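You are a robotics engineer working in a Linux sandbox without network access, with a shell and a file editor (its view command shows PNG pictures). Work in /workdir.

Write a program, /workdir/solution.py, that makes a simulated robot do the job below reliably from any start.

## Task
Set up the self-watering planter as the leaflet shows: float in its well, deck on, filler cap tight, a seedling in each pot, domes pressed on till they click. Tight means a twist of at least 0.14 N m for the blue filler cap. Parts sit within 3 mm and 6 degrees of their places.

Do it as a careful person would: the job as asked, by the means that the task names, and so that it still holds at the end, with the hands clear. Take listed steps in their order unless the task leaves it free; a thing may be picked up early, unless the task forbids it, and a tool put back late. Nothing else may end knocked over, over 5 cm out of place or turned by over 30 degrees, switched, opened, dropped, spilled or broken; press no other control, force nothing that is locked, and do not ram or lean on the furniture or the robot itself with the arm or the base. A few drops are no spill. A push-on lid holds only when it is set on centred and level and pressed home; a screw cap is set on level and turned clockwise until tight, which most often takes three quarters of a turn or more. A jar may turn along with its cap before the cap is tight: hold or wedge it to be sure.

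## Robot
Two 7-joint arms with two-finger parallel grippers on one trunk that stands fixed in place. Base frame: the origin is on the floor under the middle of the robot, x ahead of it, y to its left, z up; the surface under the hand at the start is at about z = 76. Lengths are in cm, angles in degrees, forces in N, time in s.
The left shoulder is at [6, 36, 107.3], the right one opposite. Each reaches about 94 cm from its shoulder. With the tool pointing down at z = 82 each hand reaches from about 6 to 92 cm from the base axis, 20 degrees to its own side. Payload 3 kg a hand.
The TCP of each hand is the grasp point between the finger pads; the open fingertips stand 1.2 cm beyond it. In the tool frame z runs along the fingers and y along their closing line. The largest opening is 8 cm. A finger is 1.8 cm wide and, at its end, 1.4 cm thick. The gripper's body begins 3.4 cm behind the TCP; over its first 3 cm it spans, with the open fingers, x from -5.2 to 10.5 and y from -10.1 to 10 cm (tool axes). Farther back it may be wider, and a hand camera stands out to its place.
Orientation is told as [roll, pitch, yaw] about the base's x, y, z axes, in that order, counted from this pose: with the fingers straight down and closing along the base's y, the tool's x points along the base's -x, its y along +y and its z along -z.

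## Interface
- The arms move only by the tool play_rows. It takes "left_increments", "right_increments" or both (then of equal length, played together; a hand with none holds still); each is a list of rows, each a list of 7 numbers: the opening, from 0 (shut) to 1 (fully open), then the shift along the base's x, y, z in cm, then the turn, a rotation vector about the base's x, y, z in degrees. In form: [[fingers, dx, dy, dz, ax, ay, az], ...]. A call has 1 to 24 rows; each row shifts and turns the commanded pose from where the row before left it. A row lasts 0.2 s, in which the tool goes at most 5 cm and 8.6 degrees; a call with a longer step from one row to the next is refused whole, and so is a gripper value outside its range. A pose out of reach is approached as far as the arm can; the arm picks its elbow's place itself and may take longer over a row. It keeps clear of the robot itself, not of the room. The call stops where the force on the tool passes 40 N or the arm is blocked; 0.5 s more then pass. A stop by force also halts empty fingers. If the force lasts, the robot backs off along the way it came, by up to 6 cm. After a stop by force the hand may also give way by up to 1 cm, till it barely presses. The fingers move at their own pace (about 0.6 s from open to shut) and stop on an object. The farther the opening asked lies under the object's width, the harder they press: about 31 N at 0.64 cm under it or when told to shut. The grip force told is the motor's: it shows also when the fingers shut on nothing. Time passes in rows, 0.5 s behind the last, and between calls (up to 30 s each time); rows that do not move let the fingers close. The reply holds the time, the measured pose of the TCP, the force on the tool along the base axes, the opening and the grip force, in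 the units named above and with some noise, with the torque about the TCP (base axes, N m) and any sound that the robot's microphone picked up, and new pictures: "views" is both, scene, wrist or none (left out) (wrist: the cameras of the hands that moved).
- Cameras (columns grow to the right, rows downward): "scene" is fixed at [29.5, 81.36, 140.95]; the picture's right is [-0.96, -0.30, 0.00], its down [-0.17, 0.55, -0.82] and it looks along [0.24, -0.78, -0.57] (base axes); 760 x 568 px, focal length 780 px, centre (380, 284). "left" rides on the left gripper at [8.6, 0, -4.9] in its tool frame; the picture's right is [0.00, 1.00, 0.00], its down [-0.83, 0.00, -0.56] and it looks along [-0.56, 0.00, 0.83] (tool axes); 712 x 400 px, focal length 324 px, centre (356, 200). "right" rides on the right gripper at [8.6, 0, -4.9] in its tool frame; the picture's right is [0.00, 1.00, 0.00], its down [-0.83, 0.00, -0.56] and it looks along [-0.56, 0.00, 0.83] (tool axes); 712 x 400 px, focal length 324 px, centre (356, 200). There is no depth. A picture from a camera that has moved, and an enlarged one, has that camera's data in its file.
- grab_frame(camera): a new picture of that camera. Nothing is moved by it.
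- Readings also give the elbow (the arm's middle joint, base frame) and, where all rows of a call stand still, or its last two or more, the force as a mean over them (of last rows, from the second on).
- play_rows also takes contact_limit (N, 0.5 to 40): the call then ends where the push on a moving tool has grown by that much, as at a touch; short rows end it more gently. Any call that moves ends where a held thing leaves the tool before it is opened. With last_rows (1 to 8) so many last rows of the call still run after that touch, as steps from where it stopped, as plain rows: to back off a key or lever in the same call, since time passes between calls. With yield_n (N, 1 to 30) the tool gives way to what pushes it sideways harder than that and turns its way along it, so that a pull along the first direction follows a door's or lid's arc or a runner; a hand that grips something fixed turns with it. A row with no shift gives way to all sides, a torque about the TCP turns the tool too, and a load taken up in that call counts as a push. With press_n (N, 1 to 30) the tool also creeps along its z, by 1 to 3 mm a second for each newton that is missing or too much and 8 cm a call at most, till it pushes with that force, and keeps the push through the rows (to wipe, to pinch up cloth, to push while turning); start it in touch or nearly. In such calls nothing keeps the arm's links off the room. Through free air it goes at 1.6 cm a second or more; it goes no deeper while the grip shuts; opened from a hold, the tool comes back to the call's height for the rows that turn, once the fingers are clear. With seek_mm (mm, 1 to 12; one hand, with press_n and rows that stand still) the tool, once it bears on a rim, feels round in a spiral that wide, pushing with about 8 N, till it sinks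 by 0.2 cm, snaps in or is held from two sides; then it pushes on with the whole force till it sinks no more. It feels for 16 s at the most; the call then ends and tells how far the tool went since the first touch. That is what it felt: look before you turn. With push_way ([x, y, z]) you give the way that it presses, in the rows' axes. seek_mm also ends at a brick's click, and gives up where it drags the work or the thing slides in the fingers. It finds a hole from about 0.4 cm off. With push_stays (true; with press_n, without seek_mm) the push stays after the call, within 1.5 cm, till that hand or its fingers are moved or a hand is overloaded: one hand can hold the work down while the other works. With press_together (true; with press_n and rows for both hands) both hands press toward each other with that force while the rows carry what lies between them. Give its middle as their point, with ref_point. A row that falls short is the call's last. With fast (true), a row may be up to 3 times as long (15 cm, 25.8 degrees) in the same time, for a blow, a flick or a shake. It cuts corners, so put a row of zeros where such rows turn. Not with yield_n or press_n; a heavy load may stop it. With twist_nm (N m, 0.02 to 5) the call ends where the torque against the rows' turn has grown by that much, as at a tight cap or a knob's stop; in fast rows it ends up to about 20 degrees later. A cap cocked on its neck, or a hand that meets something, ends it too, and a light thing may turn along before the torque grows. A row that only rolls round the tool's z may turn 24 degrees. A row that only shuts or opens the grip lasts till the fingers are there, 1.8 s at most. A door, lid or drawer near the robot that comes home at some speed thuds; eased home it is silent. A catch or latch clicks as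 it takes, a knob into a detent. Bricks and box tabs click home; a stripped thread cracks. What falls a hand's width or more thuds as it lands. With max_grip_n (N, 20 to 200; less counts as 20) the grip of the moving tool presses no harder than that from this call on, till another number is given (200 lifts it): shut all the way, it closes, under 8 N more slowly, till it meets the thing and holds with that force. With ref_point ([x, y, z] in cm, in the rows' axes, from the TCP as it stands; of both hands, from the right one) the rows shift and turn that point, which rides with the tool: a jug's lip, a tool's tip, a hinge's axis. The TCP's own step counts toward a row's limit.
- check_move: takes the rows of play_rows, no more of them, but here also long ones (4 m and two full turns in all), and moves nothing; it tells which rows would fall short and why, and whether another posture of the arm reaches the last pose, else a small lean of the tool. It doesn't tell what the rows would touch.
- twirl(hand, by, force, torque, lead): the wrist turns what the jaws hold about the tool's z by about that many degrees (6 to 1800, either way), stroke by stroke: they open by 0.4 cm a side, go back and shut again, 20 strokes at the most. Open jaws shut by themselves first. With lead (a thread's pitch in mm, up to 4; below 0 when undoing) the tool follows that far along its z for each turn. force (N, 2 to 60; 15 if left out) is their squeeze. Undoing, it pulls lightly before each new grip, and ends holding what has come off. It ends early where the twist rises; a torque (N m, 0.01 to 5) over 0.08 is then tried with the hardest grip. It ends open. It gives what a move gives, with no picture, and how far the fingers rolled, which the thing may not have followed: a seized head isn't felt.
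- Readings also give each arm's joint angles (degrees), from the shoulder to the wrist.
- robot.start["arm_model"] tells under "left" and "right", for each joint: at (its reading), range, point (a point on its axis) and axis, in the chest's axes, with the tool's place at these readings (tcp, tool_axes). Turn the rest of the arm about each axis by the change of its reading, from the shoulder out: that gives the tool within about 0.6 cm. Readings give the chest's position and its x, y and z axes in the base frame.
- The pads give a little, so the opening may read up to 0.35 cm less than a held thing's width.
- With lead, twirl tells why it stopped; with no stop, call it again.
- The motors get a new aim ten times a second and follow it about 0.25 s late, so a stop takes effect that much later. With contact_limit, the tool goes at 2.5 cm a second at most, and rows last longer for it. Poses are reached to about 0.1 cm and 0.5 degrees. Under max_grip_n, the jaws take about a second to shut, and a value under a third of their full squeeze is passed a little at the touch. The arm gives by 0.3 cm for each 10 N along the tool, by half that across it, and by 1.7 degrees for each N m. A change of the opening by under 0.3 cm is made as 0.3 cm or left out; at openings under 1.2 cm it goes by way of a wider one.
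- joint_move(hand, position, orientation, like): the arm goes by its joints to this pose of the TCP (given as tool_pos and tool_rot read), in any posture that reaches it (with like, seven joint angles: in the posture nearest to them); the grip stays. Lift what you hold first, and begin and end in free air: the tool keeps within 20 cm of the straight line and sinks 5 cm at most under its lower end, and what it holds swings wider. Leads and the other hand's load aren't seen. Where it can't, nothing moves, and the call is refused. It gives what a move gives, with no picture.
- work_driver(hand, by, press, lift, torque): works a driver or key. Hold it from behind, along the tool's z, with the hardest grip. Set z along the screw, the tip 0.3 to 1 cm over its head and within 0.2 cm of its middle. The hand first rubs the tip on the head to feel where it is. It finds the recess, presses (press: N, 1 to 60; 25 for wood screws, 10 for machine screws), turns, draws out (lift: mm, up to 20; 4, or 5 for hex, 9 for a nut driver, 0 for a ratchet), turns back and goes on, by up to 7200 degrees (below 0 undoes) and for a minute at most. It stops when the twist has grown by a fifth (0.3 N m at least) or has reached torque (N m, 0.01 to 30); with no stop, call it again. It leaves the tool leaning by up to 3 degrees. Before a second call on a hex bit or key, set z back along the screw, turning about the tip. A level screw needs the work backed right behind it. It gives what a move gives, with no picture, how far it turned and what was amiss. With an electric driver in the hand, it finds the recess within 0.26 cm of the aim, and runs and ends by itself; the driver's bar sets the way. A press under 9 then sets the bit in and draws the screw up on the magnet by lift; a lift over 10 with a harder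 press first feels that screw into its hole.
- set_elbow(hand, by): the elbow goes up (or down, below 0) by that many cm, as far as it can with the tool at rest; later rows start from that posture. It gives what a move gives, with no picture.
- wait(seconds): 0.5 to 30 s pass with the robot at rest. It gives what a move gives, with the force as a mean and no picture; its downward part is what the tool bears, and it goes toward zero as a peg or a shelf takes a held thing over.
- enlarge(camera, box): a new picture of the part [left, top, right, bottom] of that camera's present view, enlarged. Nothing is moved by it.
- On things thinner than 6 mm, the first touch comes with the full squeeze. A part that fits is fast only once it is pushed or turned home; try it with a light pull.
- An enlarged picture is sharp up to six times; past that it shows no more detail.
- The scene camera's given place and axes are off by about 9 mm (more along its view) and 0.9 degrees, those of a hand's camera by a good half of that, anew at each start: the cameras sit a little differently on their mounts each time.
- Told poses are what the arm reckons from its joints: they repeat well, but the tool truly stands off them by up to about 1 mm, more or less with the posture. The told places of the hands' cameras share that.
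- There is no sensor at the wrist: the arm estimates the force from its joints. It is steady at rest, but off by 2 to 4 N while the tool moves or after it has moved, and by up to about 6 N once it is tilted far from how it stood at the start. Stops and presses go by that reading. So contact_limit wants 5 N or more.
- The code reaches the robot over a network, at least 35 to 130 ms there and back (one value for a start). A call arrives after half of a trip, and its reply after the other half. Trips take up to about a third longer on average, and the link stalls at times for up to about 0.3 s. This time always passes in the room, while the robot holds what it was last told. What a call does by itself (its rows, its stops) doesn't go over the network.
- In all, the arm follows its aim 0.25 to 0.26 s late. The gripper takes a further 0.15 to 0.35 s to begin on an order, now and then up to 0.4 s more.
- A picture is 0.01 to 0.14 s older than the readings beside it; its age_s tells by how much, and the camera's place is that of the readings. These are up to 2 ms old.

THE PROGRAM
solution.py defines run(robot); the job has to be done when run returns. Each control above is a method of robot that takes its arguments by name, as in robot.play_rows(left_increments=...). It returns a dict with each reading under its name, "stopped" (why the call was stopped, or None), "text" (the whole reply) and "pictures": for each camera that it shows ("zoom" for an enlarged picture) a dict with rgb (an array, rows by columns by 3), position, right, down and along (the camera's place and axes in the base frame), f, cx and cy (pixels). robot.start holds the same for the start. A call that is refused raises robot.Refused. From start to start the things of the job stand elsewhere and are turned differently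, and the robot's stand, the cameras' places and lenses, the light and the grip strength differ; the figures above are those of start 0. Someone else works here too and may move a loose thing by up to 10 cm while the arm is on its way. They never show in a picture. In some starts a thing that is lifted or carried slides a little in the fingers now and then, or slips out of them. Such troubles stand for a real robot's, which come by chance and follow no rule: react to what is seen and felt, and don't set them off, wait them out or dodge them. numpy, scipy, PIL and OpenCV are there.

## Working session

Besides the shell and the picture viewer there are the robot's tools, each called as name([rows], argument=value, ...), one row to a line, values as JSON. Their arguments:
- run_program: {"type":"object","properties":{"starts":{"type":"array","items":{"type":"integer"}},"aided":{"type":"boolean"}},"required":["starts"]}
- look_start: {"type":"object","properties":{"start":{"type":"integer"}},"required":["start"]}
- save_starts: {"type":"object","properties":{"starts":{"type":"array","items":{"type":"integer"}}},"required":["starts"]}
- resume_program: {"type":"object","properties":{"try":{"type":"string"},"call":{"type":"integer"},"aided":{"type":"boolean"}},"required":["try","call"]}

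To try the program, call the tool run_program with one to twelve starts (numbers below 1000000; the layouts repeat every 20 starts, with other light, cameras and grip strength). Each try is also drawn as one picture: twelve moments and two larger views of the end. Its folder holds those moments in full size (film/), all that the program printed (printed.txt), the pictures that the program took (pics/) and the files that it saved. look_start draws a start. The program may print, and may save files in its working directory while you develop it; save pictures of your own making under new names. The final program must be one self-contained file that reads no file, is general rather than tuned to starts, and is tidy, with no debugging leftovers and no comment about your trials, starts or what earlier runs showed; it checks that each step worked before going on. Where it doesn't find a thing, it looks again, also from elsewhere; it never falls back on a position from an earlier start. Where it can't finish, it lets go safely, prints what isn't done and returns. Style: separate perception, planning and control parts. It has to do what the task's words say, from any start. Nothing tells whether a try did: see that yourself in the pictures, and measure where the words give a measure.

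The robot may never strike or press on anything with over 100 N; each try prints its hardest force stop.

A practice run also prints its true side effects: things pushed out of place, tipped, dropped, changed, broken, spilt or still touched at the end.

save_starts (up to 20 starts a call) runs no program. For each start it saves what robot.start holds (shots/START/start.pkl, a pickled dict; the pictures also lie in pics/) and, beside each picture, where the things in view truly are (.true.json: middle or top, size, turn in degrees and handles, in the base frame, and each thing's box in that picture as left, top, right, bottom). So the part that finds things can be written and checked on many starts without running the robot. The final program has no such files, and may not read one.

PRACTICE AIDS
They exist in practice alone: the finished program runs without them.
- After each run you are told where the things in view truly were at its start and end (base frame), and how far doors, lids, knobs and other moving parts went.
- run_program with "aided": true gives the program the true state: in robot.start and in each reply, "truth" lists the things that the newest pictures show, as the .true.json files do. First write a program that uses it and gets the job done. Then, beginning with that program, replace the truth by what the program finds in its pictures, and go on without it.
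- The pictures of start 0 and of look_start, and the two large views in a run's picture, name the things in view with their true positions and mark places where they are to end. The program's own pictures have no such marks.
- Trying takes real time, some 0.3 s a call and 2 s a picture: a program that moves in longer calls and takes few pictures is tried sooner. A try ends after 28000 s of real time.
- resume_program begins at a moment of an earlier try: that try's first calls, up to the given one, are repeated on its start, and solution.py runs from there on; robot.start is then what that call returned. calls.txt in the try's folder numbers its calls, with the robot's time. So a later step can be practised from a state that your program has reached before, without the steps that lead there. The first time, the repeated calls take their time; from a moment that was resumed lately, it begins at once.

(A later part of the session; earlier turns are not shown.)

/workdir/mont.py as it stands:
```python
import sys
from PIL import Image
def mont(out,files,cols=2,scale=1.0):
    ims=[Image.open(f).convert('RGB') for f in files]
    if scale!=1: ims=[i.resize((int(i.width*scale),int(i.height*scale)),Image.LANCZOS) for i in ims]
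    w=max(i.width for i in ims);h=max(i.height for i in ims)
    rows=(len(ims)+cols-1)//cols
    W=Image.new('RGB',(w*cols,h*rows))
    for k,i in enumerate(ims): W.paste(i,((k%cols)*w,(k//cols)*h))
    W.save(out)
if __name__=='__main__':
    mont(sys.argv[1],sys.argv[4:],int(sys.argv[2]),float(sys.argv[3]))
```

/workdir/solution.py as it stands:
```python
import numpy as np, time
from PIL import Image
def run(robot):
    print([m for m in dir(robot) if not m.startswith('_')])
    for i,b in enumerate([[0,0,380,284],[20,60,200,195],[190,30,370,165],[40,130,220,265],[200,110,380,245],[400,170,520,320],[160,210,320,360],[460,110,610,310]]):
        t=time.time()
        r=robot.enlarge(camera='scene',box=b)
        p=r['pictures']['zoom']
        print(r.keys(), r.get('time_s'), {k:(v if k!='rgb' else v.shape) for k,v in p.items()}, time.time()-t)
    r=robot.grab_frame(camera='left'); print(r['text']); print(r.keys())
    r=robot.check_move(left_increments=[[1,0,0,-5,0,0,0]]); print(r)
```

View /workdir/v/a.png

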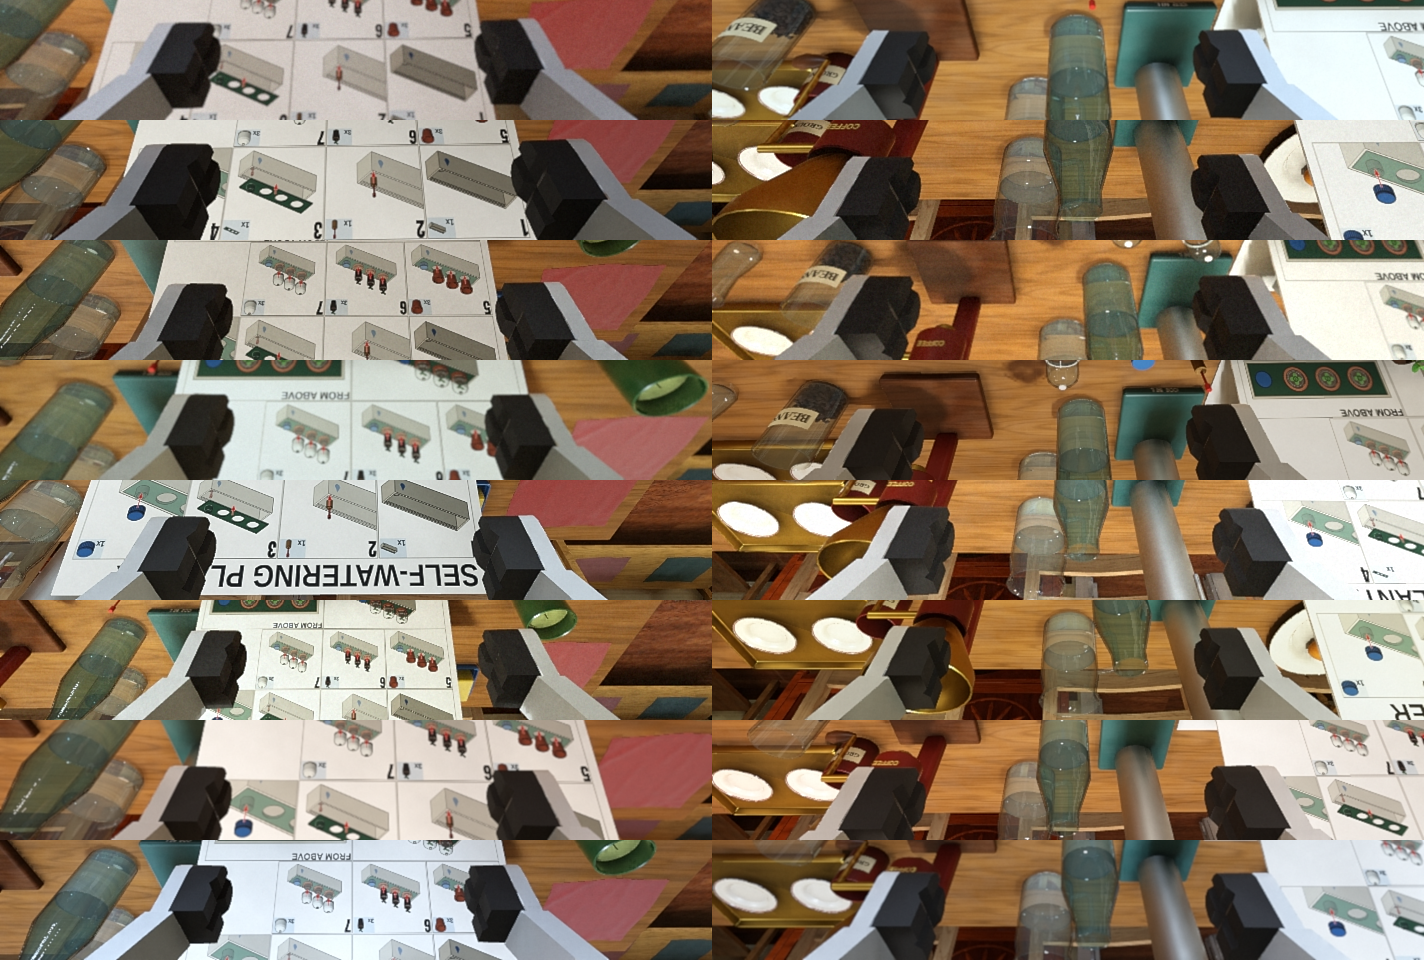

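```bash
mkdir -p /workdir/dev; cd /workdir
cat > dev/x0.py <<'E'
import numpy as np, time, pickle
from scipy.spatial.transform import Rotation as Rot
R0=np.diag([-1.,1,-1])
def rpy(r,p,y): return Rot.from_euler('xyz',[r,p,y],degrees=True).as_matrix()@R0
def ori(yaw,tilt=0):
    # tilt>0: fingers point toward the tool's former -x (forward), camera side down
    return Rot.from_euler('z',yaw,degrees=True).as_matrix()@Rot.from_euler('y',-tilt,degrees=True).as_matrix()@R0
class X:
    def __init__(s,robot):
        s.r=robot; s.st={}; s.log=[]; s.upd(robot.start); s.g={h:min(1,s.st[h+'_opening']/8) for h in('left','right')}
    def upd(s,r):
        for k,v in r.items():
            if k.startswith(('left_','right_')) or k=='truth': s.st[k]=v
        s.last=r; return r
    def pose(s,h): return np.array(s.st[h+'_tool_pos']),rpy(*s.st[h+'_tool_rot'])
    def rows(s,h,p,R=None,step=4.5,rstep=8):
        p0,R_=s.pose(h)
        d=np.array(p,float)-p0; w=np.zeros(3) if R is None else Rot.from_matrix(R@R_.T).as_rotvec(degrees=True)
        n=int(max(1,np.ceil(np.linalg.norm(d)/step),np.ceil(np.linalg.norm(w)/rstep)))
        return [[s.g[h],*map(float,d/n),*map(float,w/n)]]*n
    def play(s,h,rows,**k):
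        for i in range(0,len(rows),24):
            r=s.upd(s.r.play_rows(**{h+'_increments':rows[i:i+24]},**k))
            if r['stopped']: print('stopped',r['stopped']); break
        return r
    def go(s,h,p,R=None,step=4.5,rstep=8,**k): return s.play(h,s.rows(h,p,R,step,rstep),**k)
    def grip(s,h,cm,**k):
        s.g[h]=cm/8; return s.play(h,[[s.g[h],0,0,0,0,0,0]]*2,**k)
    def snap(s,c,box=None,tag=''):
        r=s.r.grab_frame(camera=c) if box is None else s.r.enlarge(camera=c,box=[float(b) for b in box])
        p=list(r['pictures'].values())[0]
        s.log.append(dict(cam=c,tag=tag,pic=p,st={k:v for k,v in s.st.items()},truth=r.get('truth'))); return p
    def save(s): pickle.dump(s.log,open('log.pkl','wb'))
    def things(s,name,r=None): return [t for t in (r or s.r.start)['truth'] if name in t['name']]
    def proj(s,h,P):
        p,R=s.pose(h); q=R.T@(np.array(P)-p)-[8.6,0,-4.9]
        a=q@[-.562,0,.827]; return np.array([356+323.6*q[1]/a,200+323.6*(q@[-.827,0,-.562])/a]),a
    def zoom(s,h,P,half,tag=''):
        (u,v),a=s.proj(h,P); hh=max(200/6,323.6*half/a); hw=hh*1.78
        u=np.clip(u,hw,712-hw); v=np.clip(v,hh,400-hh)
        return s.snap(h,[u-hw,v-hh,u+hw,v+hh],tag)
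    def aim(s,h,P,dist,R,**k):
        "camera axis through P"
        s.go(h,np.array(P)-R@(np.array([8.6,0,-4.9])+dist*np.array([-.562,0,.827])),R,**k)
    def show(s,h): print(h,{k[len(h)+1:]:v for k,v in s.st.items() if k.startswith(h)})
E
cat > dev/e1.py <<'E'
def run(robot):
    x=X(robot)
    t=time.time()
    x.go('left',[40,45,108]); print(x.last['text']); print(time.time()-t)
    for h,P in (('right',[66,-5,77]),('left',[66,24,77])):
        for yaw,tilt,dist in [(0,-15,32),(50,-15,30),(-50,-15,30),(0,-35,30),(0,10,34),(25,0,26),(-25,-25,24)]:
            t=time.time()
            R=ori(yaw,tilt); x.aim(h,P,dist,R); t1=time.time(); x.snap(h,tag='cal'); print(h,yaw,tilt,x.st[h+'_tool_pos'],x.st[h+'_tool_rot'],x.st[h+'_joint angles'],round(t1-t,2),round(time.time()-t1,2))
        if h=='right':
            for nm,P2 in [('well',[61.3,0,81]),('neck',[72.3,0,79.5]),('cap',[68.9,-6.5,77.8]),('dome',[59.3,-16.2,79.4]),('float',[81.1,-8.5,78.8])]:
                for yaw,tilt,dist in [(0,-34,21),(0,15,22)] if nm!='float' else [(0,15,22),(40,20,22)]:
                    x.aim(h,P2,dist,ori(yaw,tilt)); x.zoom(h,P2,3.6 if nm!='well' else 4.5,nm)
            x.go(h,[45,-40,108],ori(0))
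    h='left'
    for nm,P2 in [('pot',[54.8,40.7,78]),('plug',[58.6,26.7,80.4])]:
        for yaw,tilt,dist in [(0,-34,21),(0,15,22)]:
            x.aim(h,P2,dist,ori(yaw,tilt)); x.zoom(h,P2,3.6,nm)
    x.save()
E
cat dev/x0.py dev/e1.py > solution.py
```

```text
(no output)
```

run_program(starts=[8])

```text
start 8: the program ran to its end; ended at 64 s after 58 calls; force stops 0; side effects: none; picture: runs/003_start8/film.png
truly, at the start (base frame, cm): white planter trough middle [61.3, 10.0, 80.0], turned -90.0 degrees; cork float middle [81.1, -8.5, 78.8], turned 33.0 degrees; green planter deck middle [72.3, 10.0, 79.3], turned -90.0 degrees; small clay pot middle [54.8, 40.7, 78.0], turned 60.0 degrees; basil seedling plug middle [58.6, 26.7, 80.4], turned 96.0 degrees; small clay pot middle [63.0, 37.8, 79.1], turned 115.0 degrees; basil seedling plug middle [66.5, 29.0, 80.4], turned -90.0 degrees; small clay pot middle [73.7, 36.2, 79.1], turned -90.0 degrees; basil seedling plug middle [73.7, 29.0, 80.4], turned -90.0 degrees; clear dome middle [59.3, -16.2, 79.4], turned -90.0 degrees; clear dome middle [66.5, -16.2, 79.4], turned -90.0 degrees; clear dome middle [81.4, -14.9, 78.3], turned -58.0 degrees; blue filler cap middle [68.9, -6.5, 77.8], turned 54.0 degrees; coffee pot middle [67.0, -31.3, 80.5], turned 90.0 degrees; potting work board middle [66.5, 10.0, 77.1], turned -90.0 degrees; soda bottle middle [92.0, -11.0, 85.7], turned 90.0 degrees
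truly, at the end (base frame, cm): white planter trough middle [61.3, 10.0, 80.0], turned -90.0 degrees; cork float middle [81.1, -8.5, 78.8], turned 33.0 degrees; green planter deck middle [72.3, 10.0, 79.3], turned -90.0 degrees; small clay pot middle [54.8, 40.7, 78.0], turned 60.0 degrees; basil seedling plug middle [58.6, 26.7, 80.4], turned 96.0 degrees; small clay pot middle [63.0, 37.8, 79.1], turned 115.0 degrees; basil seedling plug middle [66.5, 29.0, 80.4], turned -90.0 degrees; small clay pot middle [73.7, 36.2, 79.1], turned -90.0 degrees; basil seedling plug middle [73.7, 29.0, 80.4], turned -90.0 degrees; clear dome middle [59.3, -16.2, 79.4], turned -90.0 degrees; clear dome middle [66.5, -16.2, 79.4], turned -90.0 degrees; clear dome middle [81.4, -14.9, 78.3], turned -58.0 degrees; blue filler cap middle [68.9, -6.5, 77.8], turned 54.0 degrees; potting work board middle [66.5, 10.0, 77.1], turned -90.0 degrees; planter leaflet middle [86.4, 30.6, 89.3], turned -90.0 degrees; coffee pot middle [67.0, -31.3, 80.5], turned 90.0 degrees
truly, parts that move: soda stand head slides from 0 (shut) to 150 (open) mm: 0 at the start, 0 to 0 on the way, 0 at the end
time_s: 1.4
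left_tool_pos: [40.0, 45.0, 107.98]
left_tool_rot: [-0.2, -0.1, 0.0]
left_contact_force: [1.6, 1.9, -1.4]
left_ft_torque: [-0.31, 0.04, 0.08]
left_opening: 8.0
left_grasp_force: 0.0
left_joint angles: [-8.0, -36.2, -6.3, 151.4, -3.9, 64.7, -11.5]
left_elbow: [-6.0, 35.21, 137.59]
right_tool_pos: [56.62, -18.71, 104.26]
right_tool_rot: [0.0, 0.1, 0.0]
right_contact_force: [-0.5, 0.4, -1.7]
right_ft_torque: [-0.04, -0.05, 0.01]
right_opening: 8.0
right_grasp_force: 0.1
right_joint angles: [14.8, -0.5, 4.0, 123.4, 0.0, 57.1, 18.8]
right_elbow: [13.61, -33.39, 138.99]
left joints allow a turn about the tool's z of: [250.0, -190.0]
chest position: [0.01, -0.0, 107.29]
chest axes: [[1.0, 0.0001, -0.0002], [-0.0001, 1.0, 0.0001], [0.0002, -0.0001, 1.0]]
0.9261703491210938
right 0 -15 [62.47, -4.95, 100.21] [-0.3, 15.2, -0.1] [20.3, 29.1, 8.3, 86.1, 2.9, 78.7, 27.2] 1.04 0.84
right 50 -15 [64.14, -7.23, 98.45] [0.5, 14.8, 50.3] [18.0, 31.2, 12.4, 85.6, -11.4, 78.2, -17.0] 1.28 0.66
right -50 -15 [64.19, -2.81, 98.34] [-0.3, 15.2, -50.3] [23.5, 28.2, 3.1, 91.9, 14.7, 64.6, 69.7] 2.38 0.67
right 0 -35 [68.87, -4.48, 98.07] [-2.2, 29.8, -14.1] [18.3, 64.9, 10.9, 28.4, 7.2, 111.9, 39.9] 1.47 0.64
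right 0 10 [51.54, -5.03, 98.08] [0.3, -10.1, 0.3] [22.9, 3.7, 12.3, 130.9, -10.3, 37.4, 42.5] 2.13 0.61
right 25 0 [60.55, -7.48, 93.62] [-0.1, 0.4, 24.8] [16.1, 21.1, 12.3, 111.3, -6.0, 48.6, 6.8] 0.99 0.5
right -25 -25 [67.71, -5.86, 92.62] [-0.2, 25.0, -25.2] [15.4, 45.0, 8.5, 72.0, 12.2, 80.9, 43.6] 1.59 0.74
left 0 -15 [62.46, 23.96, 100.21] [0.1, 14.8, -0.1] [4.2, 17.4, 7.7, 103.6, 0.6, 73.7, 11.5] 1.61 0.99
left 50 -15 [64.31, 21.88, 98.39] [0.1, 15.1, 50.0] [6.5, 18.1, 4.0, 106.6, 13.2, 63.6, 53.6] 1.59 0.77
left -50 -15 [64.14, 26.18, 98.36] [-0.4, 15.2, -50.3] [2.2, 19.3, 11.2, 104.3, -13.3, 69.8, -31.1] 2.43 0.95
left 0 -35 [70.61, 23.96, 98.14] [0.7, 34.9, 1.0] [6.5, 56.9, 5.2, 41.9, 1.8, 115.8, 11.7] 1.73 0.74
left 0 10 [51.8, 24.0, 98.04] [-0.1, -9.7, -0.2] [7.7, -9.0, 7.5, 146.5, -2.3, 33.0, 16.8] 2.07 0.84
left 25 0 [60.32, 21.52, 93.7] [0.0, -0.4, 24.7] [7.3, 12.4, 7.8, 124.0, -2.8, 43.4, 41.6] 1.66 1.03
left -25 -25 [67.77, 23.31, 92.44] [-0.1, 25.3, -24.9] [4.8, 39.4, 11.1, 80.6, -11.2, 85.8, -6.5] 1.96 0.52
```

```bash
cd /workdir; ls runs/003_start8 runs/003_start8/pics | tr '\n' ' '; P=runs/003_start8/pics; Z=($(ls $P/*zoom.png)); python3 mont.py v/a.png 2 1 ${Z[@]:0:8}; python3 mont.py v/b.png 2 1 ${Z[@]:8:6}
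```

```text
runs/003_start8: calls.txt film film.png log.pkl pics printed.txt solution.py  runs/003_start8/pics: 000_left.json 000_left.png 000_right.json 000_right.png 000_scene.json 000_scene.png 003_right.json 003_right.png 005_right.json 005_right.png 008_right.json 008_right.png 010_right.json 010_right.png 013_right.json 013_right.png 015_right.json 015_right.png 018_right.json 018_right.png 020_zoom.json 020_zoom.png 022_zoom.json 022_zoom.png 025_zoom.json 025_zoom.png 027_zoom.json 027_zoom.png 029_zoom.json 029_zoom.png 032_zoom.json 032_zoom.png 034_zoom.json 034_zoom.png 036_zoom.json 036_zoom.png 039_zoom.json 039_zoom.png 041_zoom.json 041_zoom.png 045_left.json 045_left.png 047_left.json 047_left.png 050_left.json 050_left.png 052_left.json 052_left.png 054_left.json 054_left.png 057_left.json 057_left.png 059_left.json 059_left.png 061_zoom.json 061_zoom.png 064_zoom.json 064_zoom.png 066_zoom.json 066_zoom.png 068_zoom.json 068_zoom.png 
```

View /workdir/v/a.png

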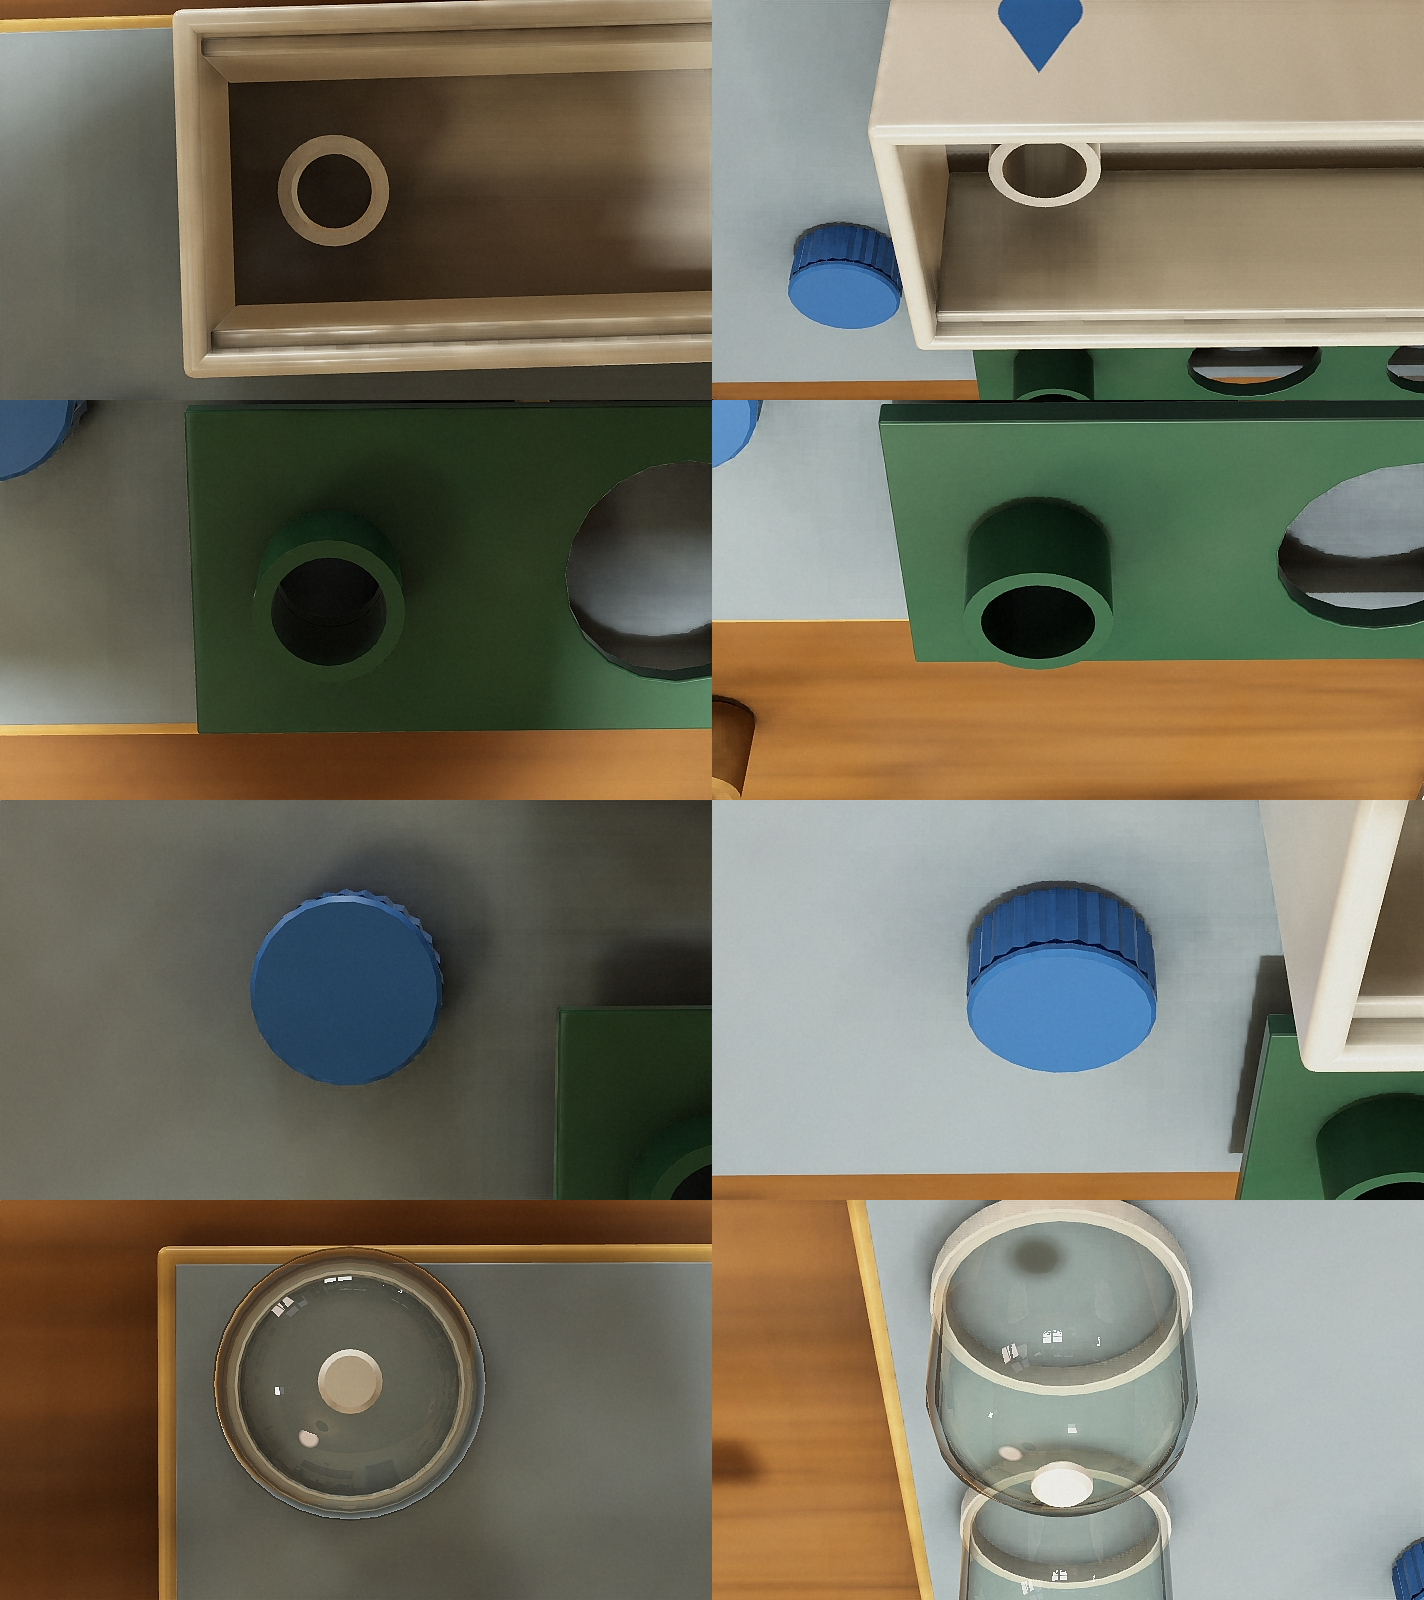

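View /workdir/v/b.png

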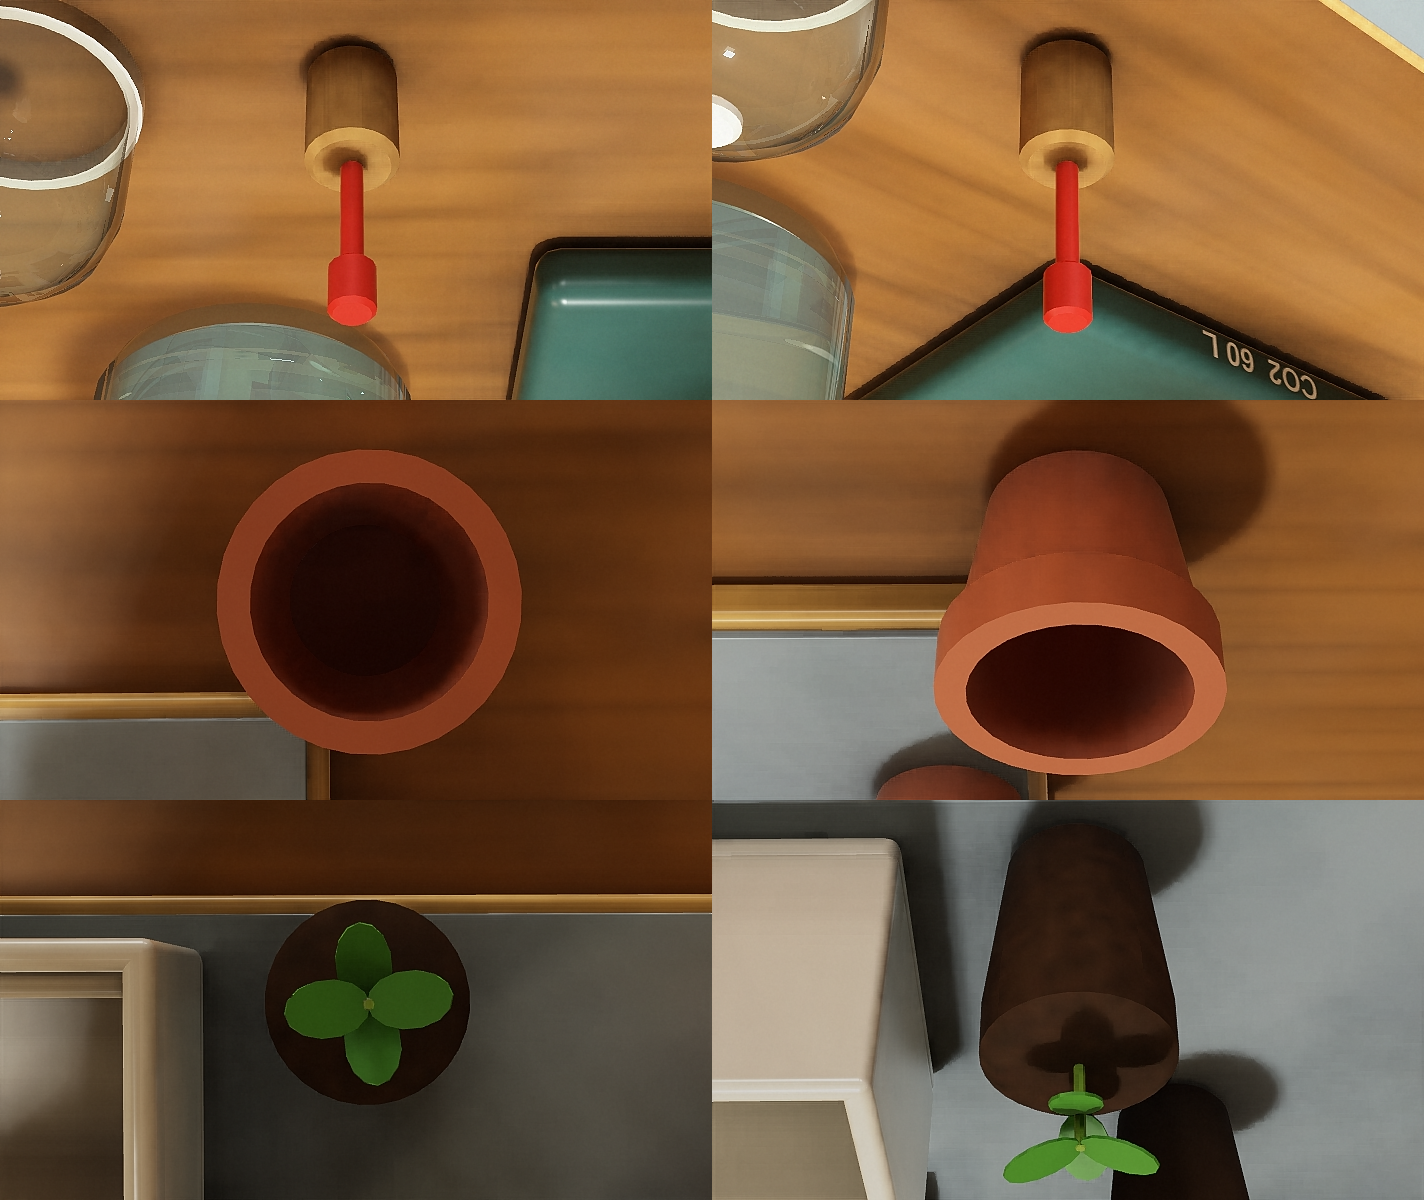

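```bash
cd /workdir; cat > dev/cal0.py <<'E'
import pickle,numpy as np,cv2,sys,time
from scipy.spatial.transform import Rotation as Rot
from scipy.optimize import least_squares
np.set_printoptions(precision=3,suppress=True,linewidth=150)
def cam(p,d):
    R=np.c_[p['right'],p['down'],p['along']]; U,_,V=np.linalg.svd(R); R=U@V
    return p['position']+R@d[:3], R@Rot.from_rotvec(np.radians(d[3:6])).as_matrix()
def rays(p,R,uv): 
    r=np.c_[(uv[:,0]+.5-p['cx'])/p['f'],(uv[:,1]+.5-p['cy'])/p['f'],np.ones(len(uv))]@R.T
    return r/np.linalg.norm(r,axis=1,keepdims=True)
def calib(pics,verbose=True):
    sift=cv2.SIFT_create(contrastThreshold=0.015,enable_precise_upscale=True)
    F=[]
    for p in pics:
        g=cv2.cvtColor(p['rgb'],cv2.COLOR_RGB2GRAY); m=np.full(g.shape,255,np.uint8); m[285:,:270]=0; m[285:,440:]=0
        k,d=sift.detectAndCompute(g,m); F.append((np.array([q.pt for q in k]),d))
    M=[];bf=cv2.BFMatcher()
    for i in range(len(pics)):
        for j in range(i):
            mm=[a for a,b in bf.knnMatch(F[i][1],F[j][1],k=2) if a.distance<.75*b.distance]
            if len(mm)>8: M.append((i,j,F[i][0][[a.queryIdx for a in mm]],F[j][0][[a.trainIdx for a in mm]]))
    def res(d,full=False):
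        C=[cam(p,d) for p in pics];out=[];P=[]
        for i,j,a,b in M:
            ra,rb=rays(pics[i],C[i][1],a),rays(pics[j],C[j][1],b);t=C[j][0]-C[i][0]
            n1=np.cross(t,ra);n2=np.cross(t,rb);e=(n1*rb).sum(1)
            out.append(e/np.sqrt((n1**2).sum(1)+(n2**2).sum(1))*pics[i]['f'])
            if full:
                n=np.cross(ra,rb); s=(n2*n).sum(1)/(n*n).sum(1); P.append(C[i][0]+ra*s[:,None])
        return (np.concatenate(out),np.concatenate(P)) if full else np.concatenate(out)
    d=np.zeros(6)
    for fs in (4,1,.3): 
        s=least_squares(res,d,loss='cauchy',f_scale=fs); d=s.x
    r,P=res(d,True);ok=abs(r)<1
    if verbose:
        print('n',len(r),ok.sum(),'mad',np.median(abs(r[ok])),'d',d,'sd',np.sqrt(np.diag(np.linalg.inv(s.jac.T@s.jac)))*.3)
        z=P[ok,2];print('table',np.median(z[abs(z-76)<.6]),(abs(z-76)<.6).sum())
    return d
if __name__=='__main__':
    L=pickle.load(open(sys.argv[1],'rb'))
    for h in('right','left'):
        pics=[l['pic'] for l in L if l['cam']==h and l['tag']=='cal']
        t=time.time();calib(pics);print(time.time()-t)
        calib(pics[:5]); calib(pics[2:]); calib([pics[i] for i in (1,2,3,4)])
E
python3 dev/cal0.py runs/003_start8/log.pkl;P=runs/003_start8/pics;  python3 mont.py v/a.png 2 1 $P/0{03,05,08,10,13,15}_right.png $P/0{45,47}_left.png
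```

```text
n 510 148 mad 0.24375565625453727 d [-0.075  0.291  1.155  0.278  0.257 -0.093] sd [0.049 0.035 0.125 0.052 0.083 0.17 ]
table 76.08861725421453 83
0.8795027732849121
n 238 55 mad 0.3133692108444057 d [-1.276  0.527 -0.226  0.156  2.172 -1.895] sd [0.055 0.065 0.775 0.094 0.073 0.192]
table 76.17882271310148 20
n 203 52 mad 0.27236483305269066 d [ 0.001  0.327  0.921  0.287  0.248 -0.683] sd [0.093 0.068 0.176 0.091 0.14  0.194]
table 76.15044003162316 22
n 112 29 mad 0.2287247011461052 d [ 1.113  1.067 -7.549  0.808 -0.835 -2.352] sd [0.277 0.121 1.603 0.116 0.329 0.352]
table 76.28101186505833 13
n 578 171 mad 0.21642572341090605 d [-0.069 -0.33   1.103 -0.427 -0.061  0.415] sd [0.045 0.045 0.14  0.082 0.077 0.139]
table 76.01570921504725 21
0.7755351066589355
n 362 116 mad 0.2534467992746082 d [-0.091 -0.357  0.543 -0.489 -0.084  0.858] sd [0.055 0.036 0.511 0.066 0.089 0.143]
table 76.07757892819986 13
n 210 24 mad 0.10264843372406823 d [ 20.052 -42.532  -5.101 -21.136 -17.562  28.001] sd [0.311 0.666 0.596 0.162 0.116 0.16 ]
table nan 0
n 209 58 mad 0.1933664522442874 d [ 0.306 -0.485 -0.756 -0.679 -0.682  1.118] sd [0.048 0.032 0.61  0.06  0.078 0.156]
table 76.02939851636707 3
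numpy/_core/fromnumeric.py:3860: RuntimeWarning: Mean of empty slice.
  return _methods._mean(a, axis=axis, dtype=dtype,
numpy/_core/_methods.py:144: RuntimeWarning: invalid value encountered in scalar divide
  ret = ret.dtype.type(ret / rcount)
```

View /workdir/v/a.png

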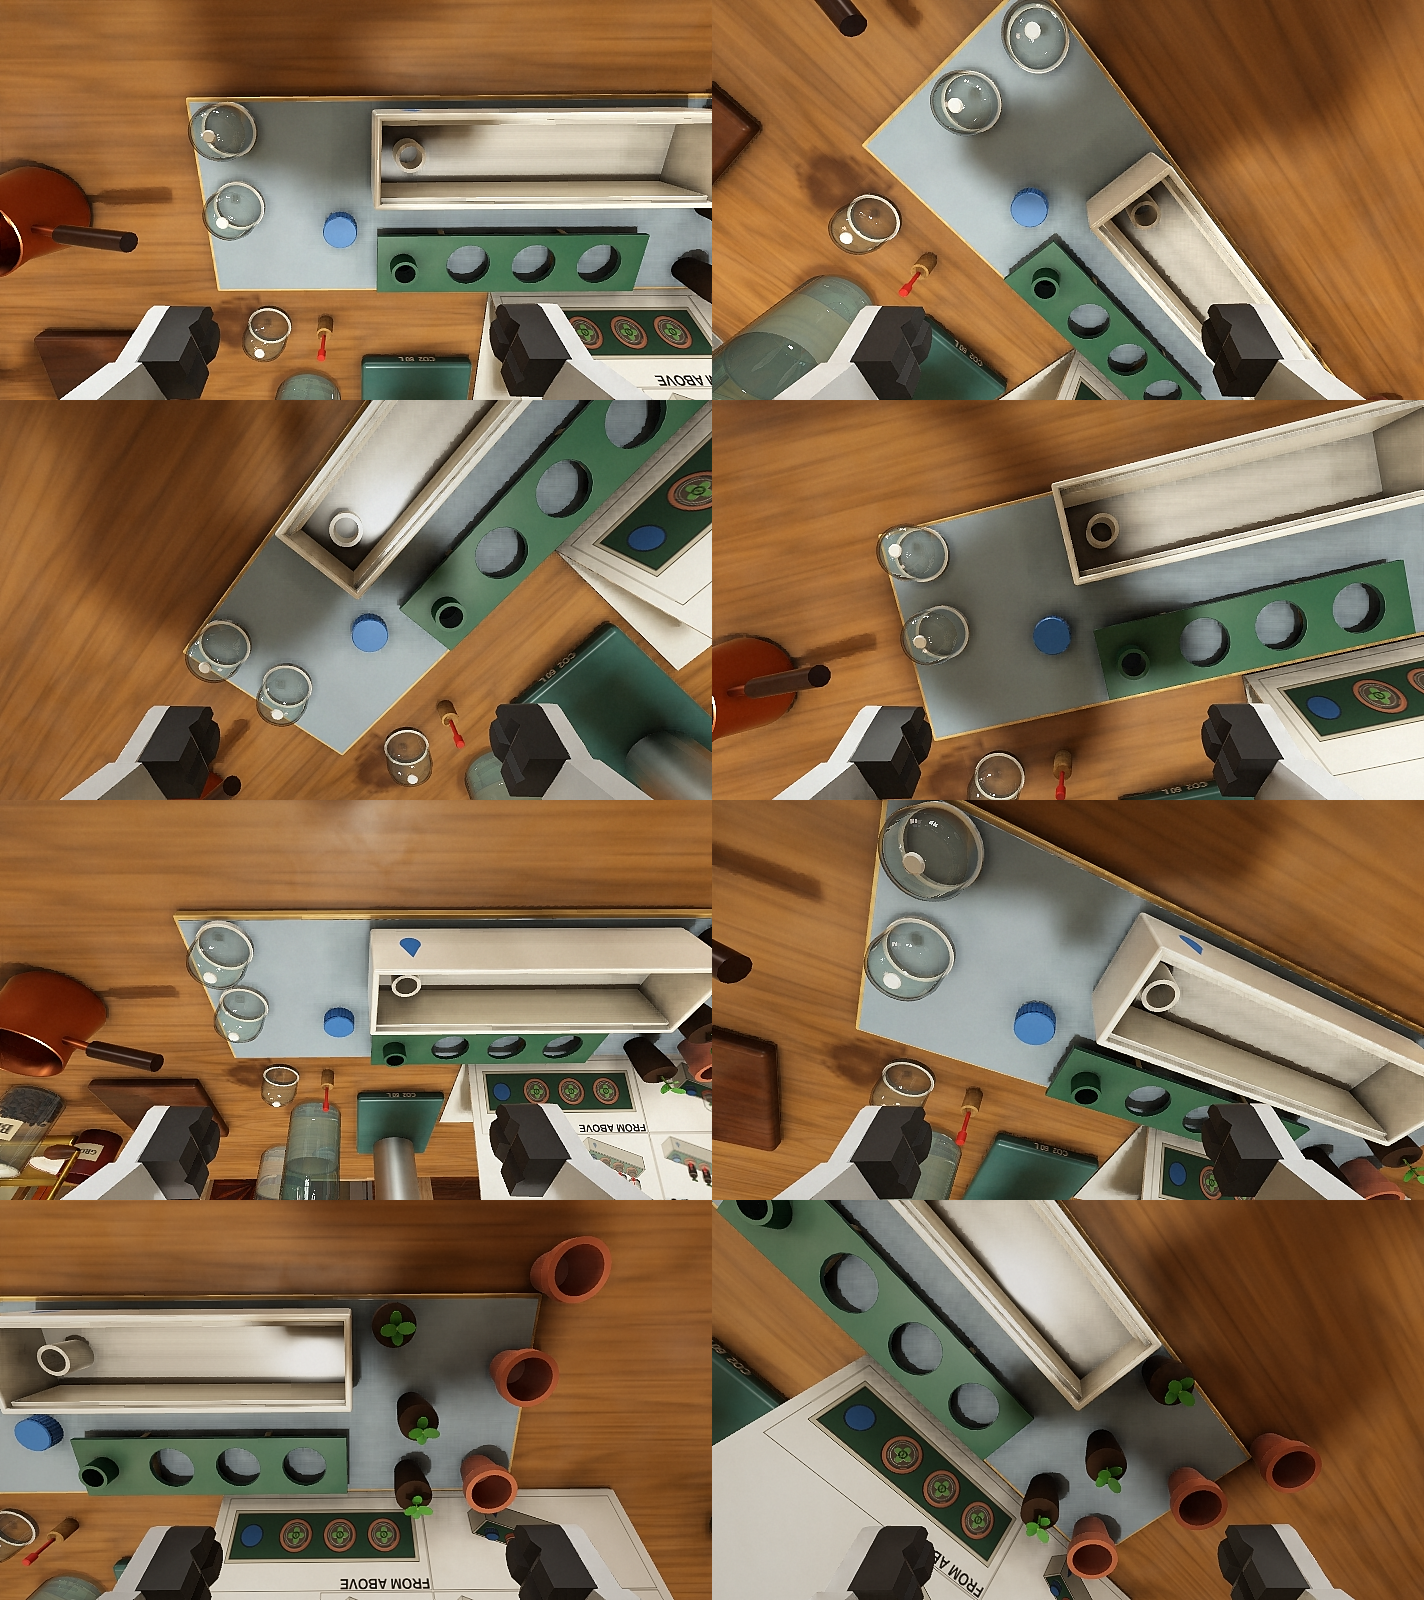

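```bash
cd /workdir; cat > dev/meas.py <<'E'
"""offline shape measuring: joint fit of camera mount, poses and shape parameters"""
import pickle,numpy as np,cv2,sys
from scipy.spatial.transform import Rotation as Rot
from scipy.optimize import least_squares
np.set_printoptions(precision=3,suppress=True,linewidth=170)
def rv(v): return Rot.from_rotvec(np.radians(v)).as_matrix()
def cam(p,d):
    R=np.c_[p['right'],p['down'],p['along']]; U,_,V=np.linalg.svd(R); R=U@V
    return p['position']+R@d[:3], R@rv(d[3:6])
def proj(p,C,P):
    q=(P-C[0])@C[1]; return np.c_[p['cx']-.5+p['f']*q[:,0]/q[:,2],p['cy']-.5+p['f']*q[:,1]/q[:,2]]
def circ(r,z,c=(0,0),n=48):
    a=np.arange(n)*2*np.pi/n
    return np.c_[c[0]+r*np.cos(a),c[1]+r*np.sin(a),np.full(n,z)],np.c_[-np.sin(a),np.cos(a),0*a]
def line(a,b,n):
    a,b=np.array(a,float),np.array(b,float);t=(np.arange(n)+.5)/n
    return a+t[:,None]*(b-a),np.tile((b-a)/np.linalg.norm(b-a),(n,1))
def rect(l,w,z):
    c=[(l,w,z),(-l,w,z),(-l,-w,z),(l,-w,z)]
    return [line(c[i],c[(i+1)%4],50 if i%2==0 else 16) for i in range(4)]
def sil(r0,z0,r1,z1,eye,c=(0,0),n=10):
    e=eye-[c[0],c[1],0];rho=np.hypot(*e[:2]);ph=np.arctan2(e[1],e[0])
    co=(r0+(r1-r0)/(z1-z0)*(e[2]-z0))/rho;out=[]
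    for s in(1,-1):
        a=ph+s*np.arccos(np.clip(co,-1,1));u=np.array([np.cos(a),np.sin(a)])
        P,T=line([*(c+r0*u),z0],[*(c+r1*u),z1],n); out.append((P,T))
    return out
def rev_inside(poly):
    from matplotlib.path import Path
def inpoly(r,z,poly):
    ins=np.zeros(r.shape,bool)
    for (r0,z0),(r1,z1) in zip(poly,poly[1:]+poly[:1]):
        if z0!=z1: ins^=((z0>z)!=(z1>z))&(r<r0+(z-z0)*(r1-r0)/(z1-z0))
    return ins
def vis(P,eye,inside):
    d=eye-P;d/=np.linalg.norm(d,axis=1,keepdims=True)
    t=np.r_[.06,.12,np.arange(.2,9,.1)]
    return inside(P[:,None]+t[None,:,None]*d[:,None]).sum(1)<1
def search(img,uv,n,rng):
    s=np.arange(-rng-1,rng+1.01,.5);t=np.c_[-n[:,1],n[:,0]];acc=0
    for k in(-1.5,0,1.5):
        Q=(uv[:,None]+s[None,:,None]*n[:,None]+k*t[:,None]).astype(np.float32)
        acc=acc+cv2.remap(img,Q[...,0],Q[...,1],cv2.INTER_LINEAR,borderMode=cv2.BORDER_REPLICATE)/3
    g=np.linalg.norm(acc[:,2:]-acc[:,:-2],axis=2);s=s[1:-1]
    pk=(g[:,1:-1]>=g[:,2:])&(g[:,1:-1]>g[:,:-2])
    sc=np.sqrt(g[:,1:-1])*pk*np.exp(-.5*(s[1:-1]/rng*1.3)**2);k=sc.argmax(1)+1;i=np.arange(len(k))
    a,b,c=g[i,k-1],g[i,k],g[i,k+1];off=s[k]+.25*(a-c)/np.minimum(a-2*b+c,-1e-6)
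    return off,(sc.max(1)>0)&(b>3)
def fit(obs,X,free,ranges,draw=None,prior={}):
    """obs: list of (pic, camkey, fn(X)->(pos,R), shape(X,eye)->(curves,inside)); X dict of arrays/floats"""
    X={k:np.array(v,float) for k,v in X.items()}
    def pack(): return np.concatenate([np.ravel(X[k]) for k in free])
    def unpack(v):
        Y=dict(X);i=0
        for k in free: n=X[k].size;Y[k]=v[i:i+n].reshape(X[k].shape);i+=n
        return Y
    def pts(Y,o):
        p,ck,pose,shape=o;C=cam(p,Y[ck]);pos,R=pose(Y);eye=R.T@(C[0]-pos);cur,ins=shape(Y,eye)
        return C,pos,R,eye,np.vstack([c[0] for c in cur]),np.vstack([c[1] for c in cur]),ins
    for rng in ranges:
        M=[]
        for o in obs:
            p=o[0];C,pos,R,eye,P,T,ins=pts(X,o);v=vis(P,eye,ins)
            uv=proj(p,C,pos+P@R.T);t=proj(p,C,pos+(P+.01*T)@R.T)-uv;t/=np.linalg.norm(t,axis=1,keepdims=True);n=np.c_[-t[:,1],t[:,0]]
            v&=(uv>3).all(1)&(uv[:,0]<708)&(uv[:,1]<396)
            if p['f']<400: v&=~((uv[:,1]>290)&(abs(uv[:,0]-356)>90))
            if 'f32' not in p: p['f32']=cv2.GaussianBlur(p['rgb'].astype(np.float32),(0,0),.7)
            off,ok=search(p['f32'],uv,n,rng if p['f']>400 else max(1.5,rng/3));ok&=v
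            M.append((ok,uv+off[:,None]*n,n,v,uv))
        def res(v,split=False):
            Y=unpack(v);out=[]
            for o,(ok,tg,n,_,_) in zip(obs,M):
                C,pos,R,eye,P,T,ins=pts(Y,o);out.append(((proj(o[0],C,pos+P[ok]@R.T)-tg[ok])*n[ok]).sum(1)*(1 if o[0]['f']>400 else 2.5))
            if split: return out
            return np.concatenate(out+[(v-v0)*1.0])
        v0=pack();s=least_squares(res,v0,loss='cauchy',f_scale=max(.6,rng/5),max_nfev=6);X=unpack(s.x)
    print('mad',np.array([np.median(abs(r)) if len(r) else 9 for r in res(s.x,True)]))
    for k in free: print(k,X[k].round(3),end='; ')
    print()
    if draw:
        ims={}
        for o,m in zip(obs,M):
            im=ims.setdefault(id(o[0]),o[0]['rgb'].copy())
            for (u,v),ok,tg in zip(m[4][m[3]],m[0][m[3]],m[1][m[3]]):
                cv2.circle(im,(int(u*16),int(v*16)),16,(0,255,255) if ok and np.hypot(*(tg-[u,v]))<1.2 else (255,0,255),-1,cv2.LINE_AA,4)
        ims=list(ims.values());ims+=[0*ims[0]]*(len(ims)%2)
        cv2.imwrite(draw,np.vstack([np.hstack(ims[i:i+2]) for i in range(0,len(ims),2)])[...,::-1])
    return X
def pose6(k): return lambda Y:(Y[k][:3],rv(Y[k][3:]))
def pose3(k,z=None): return lambda Y:(np.r_[Y[k][:2],Y[k][2] if z is None else z],np.eye(3))
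def deck(Y,eye):
    # origin: middle of the top face; neck toward +x
    L,W,t,h0,pitch,hr,nx,nro,nri,nh=Y['deck']
    cur=rect(L,W,0)+rect(L,W,-t)
    for i in range(3): cur+=[circ(hr,0,(h0+i*pitch,0),32),circ(hr,-t,(h0+i*pitch,0),32)]
    cur+=[circ(nro,nh,(nx,0),32),circ(nri,nh,(nx,0),32),circ(nro,0,(nx,0),32)]+sil(nro,0,nro,nh,eye,np.array([nx,0]),5)
    def ins(Q):
        x,y,z=Q[...,0],Q[...,1],Q[...,2];m=(abs(x)<L-.01)&(abs(y)<W-.01)&(z<0)&(z>-t)
        for i in range(3): m&=np.hypot(x-h0-i*pitch,y)>hr+.01
        r=np.hypot(x-nx,y);return m|((r<nro-.02)&(r>nri+.02)&(z>0)&(z<nh))
    return cur,ins
def trough(Y,eye):
    # origin: middle of the rim's top; well toward +x
    L,W,Li,Wi,H,wx,wro,wri,wz,e=Y['trough']
    cur=rect(L-e,W-e,-e)+rect(Li+e,Wi+e,-e)+rect(L-e,W-e,-H+e)+[circ(wro,wz,(wx,0),32),circ(wri,wz,(wx,0),32)]
    def ins(Q):
        x,y,z=Q[...,0],Q[...,1],Q[...,2]
        return (abs(x)<L-e-.02)&(abs(y)<W-e-.02)&(z<-e)&(z>-H)&((abs(x)>Li+e+.02)|(abs(y)>Wi+e+.02)|(z<-H+.4))
    return cur,ins
E
cat > dev/m1.py <<'E'
from meas import *
L=pickle.load(open('../runs/003_start8/log.pkl','rb'))
X=dict(right=[-0.075,0.291,.8,0.278,0.257,-0.093],left=[-0.069,-0.33,.8,-0.427,-0.061,0.415],dp=[72.3,10,78.7,0,0,-90],tp=[61.3,10,82.9,0,0,-90],
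 deck=[12.9,3.1,.4,-8.4,6.2,2.05,10.3,1.25,.95,1.7],trough=[13.5,3.7,13.0,3.2,5.8,10.3,1.35,.95,-2.4,.03])
pics=[l for l in L if l['tag']=='cal' and l['cam']=='right']+[l for l in L if l['tag'] in('neck','well')]
obs=[(l['pic'],l['cam'],pose6('dp'),deck) for l in pics if l['tag']!='well']+[(l['pic'],l['cam'],pose6('tp'),trough) for l in pics if l['tag']!='neck']
X=fit(obs,X,['right','dp','tp'],[24,18,12,9])
X=fit(obs,X,['right','dp','tp','deck','trough'],[15,12,9,6,6,4,4,3],'../v/a.png')
pickle.dump(X,open('X8.pkl','wb'))
E
cd dev; time python3 m1.py
```

```text
mad [1.009 0.929 1.103 0.798 2.197 1.311 0.845 1.403 1.387 0.944 1.124 0.751 0.733 0.926 1.076 1.14  2.825 1.265]
right [ 0.061  0.255  0.76   0.209 -0.004  0.34 ]; dp [ 72.15    9.921  78.935   1.53    1.096 -89.369]; tp [ 61.238   9.937  82.752   0.179  -0.251 -89.971]; 
mad [0.424 0.447 0.437 0.317 0.739 0.421 0.417 0.743 0.505 0.572 0.495 0.336 0.265 0.497 1.227 0.328 0.495 0.549]
right [0.008 0.217 0.799 0.154 0.105 0.292]; dp [ 72.215   9.968  78.706  -0.324   0.154 -89.935]; tp [ 61.211   9.876  82.789   0.098  -0.07  -89.895]; deck [12.907  3.115 -0.    -8.795  6.402  2.11  10.401  1.274  0.962  1.59 ]; trough [13.499  3.76  12.862  3.137  5.652 10.336  1.245  0.927 -2.351  0.077]; 
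real	0m18.361s
user	0m22.742s
sys	0m0.286s
```

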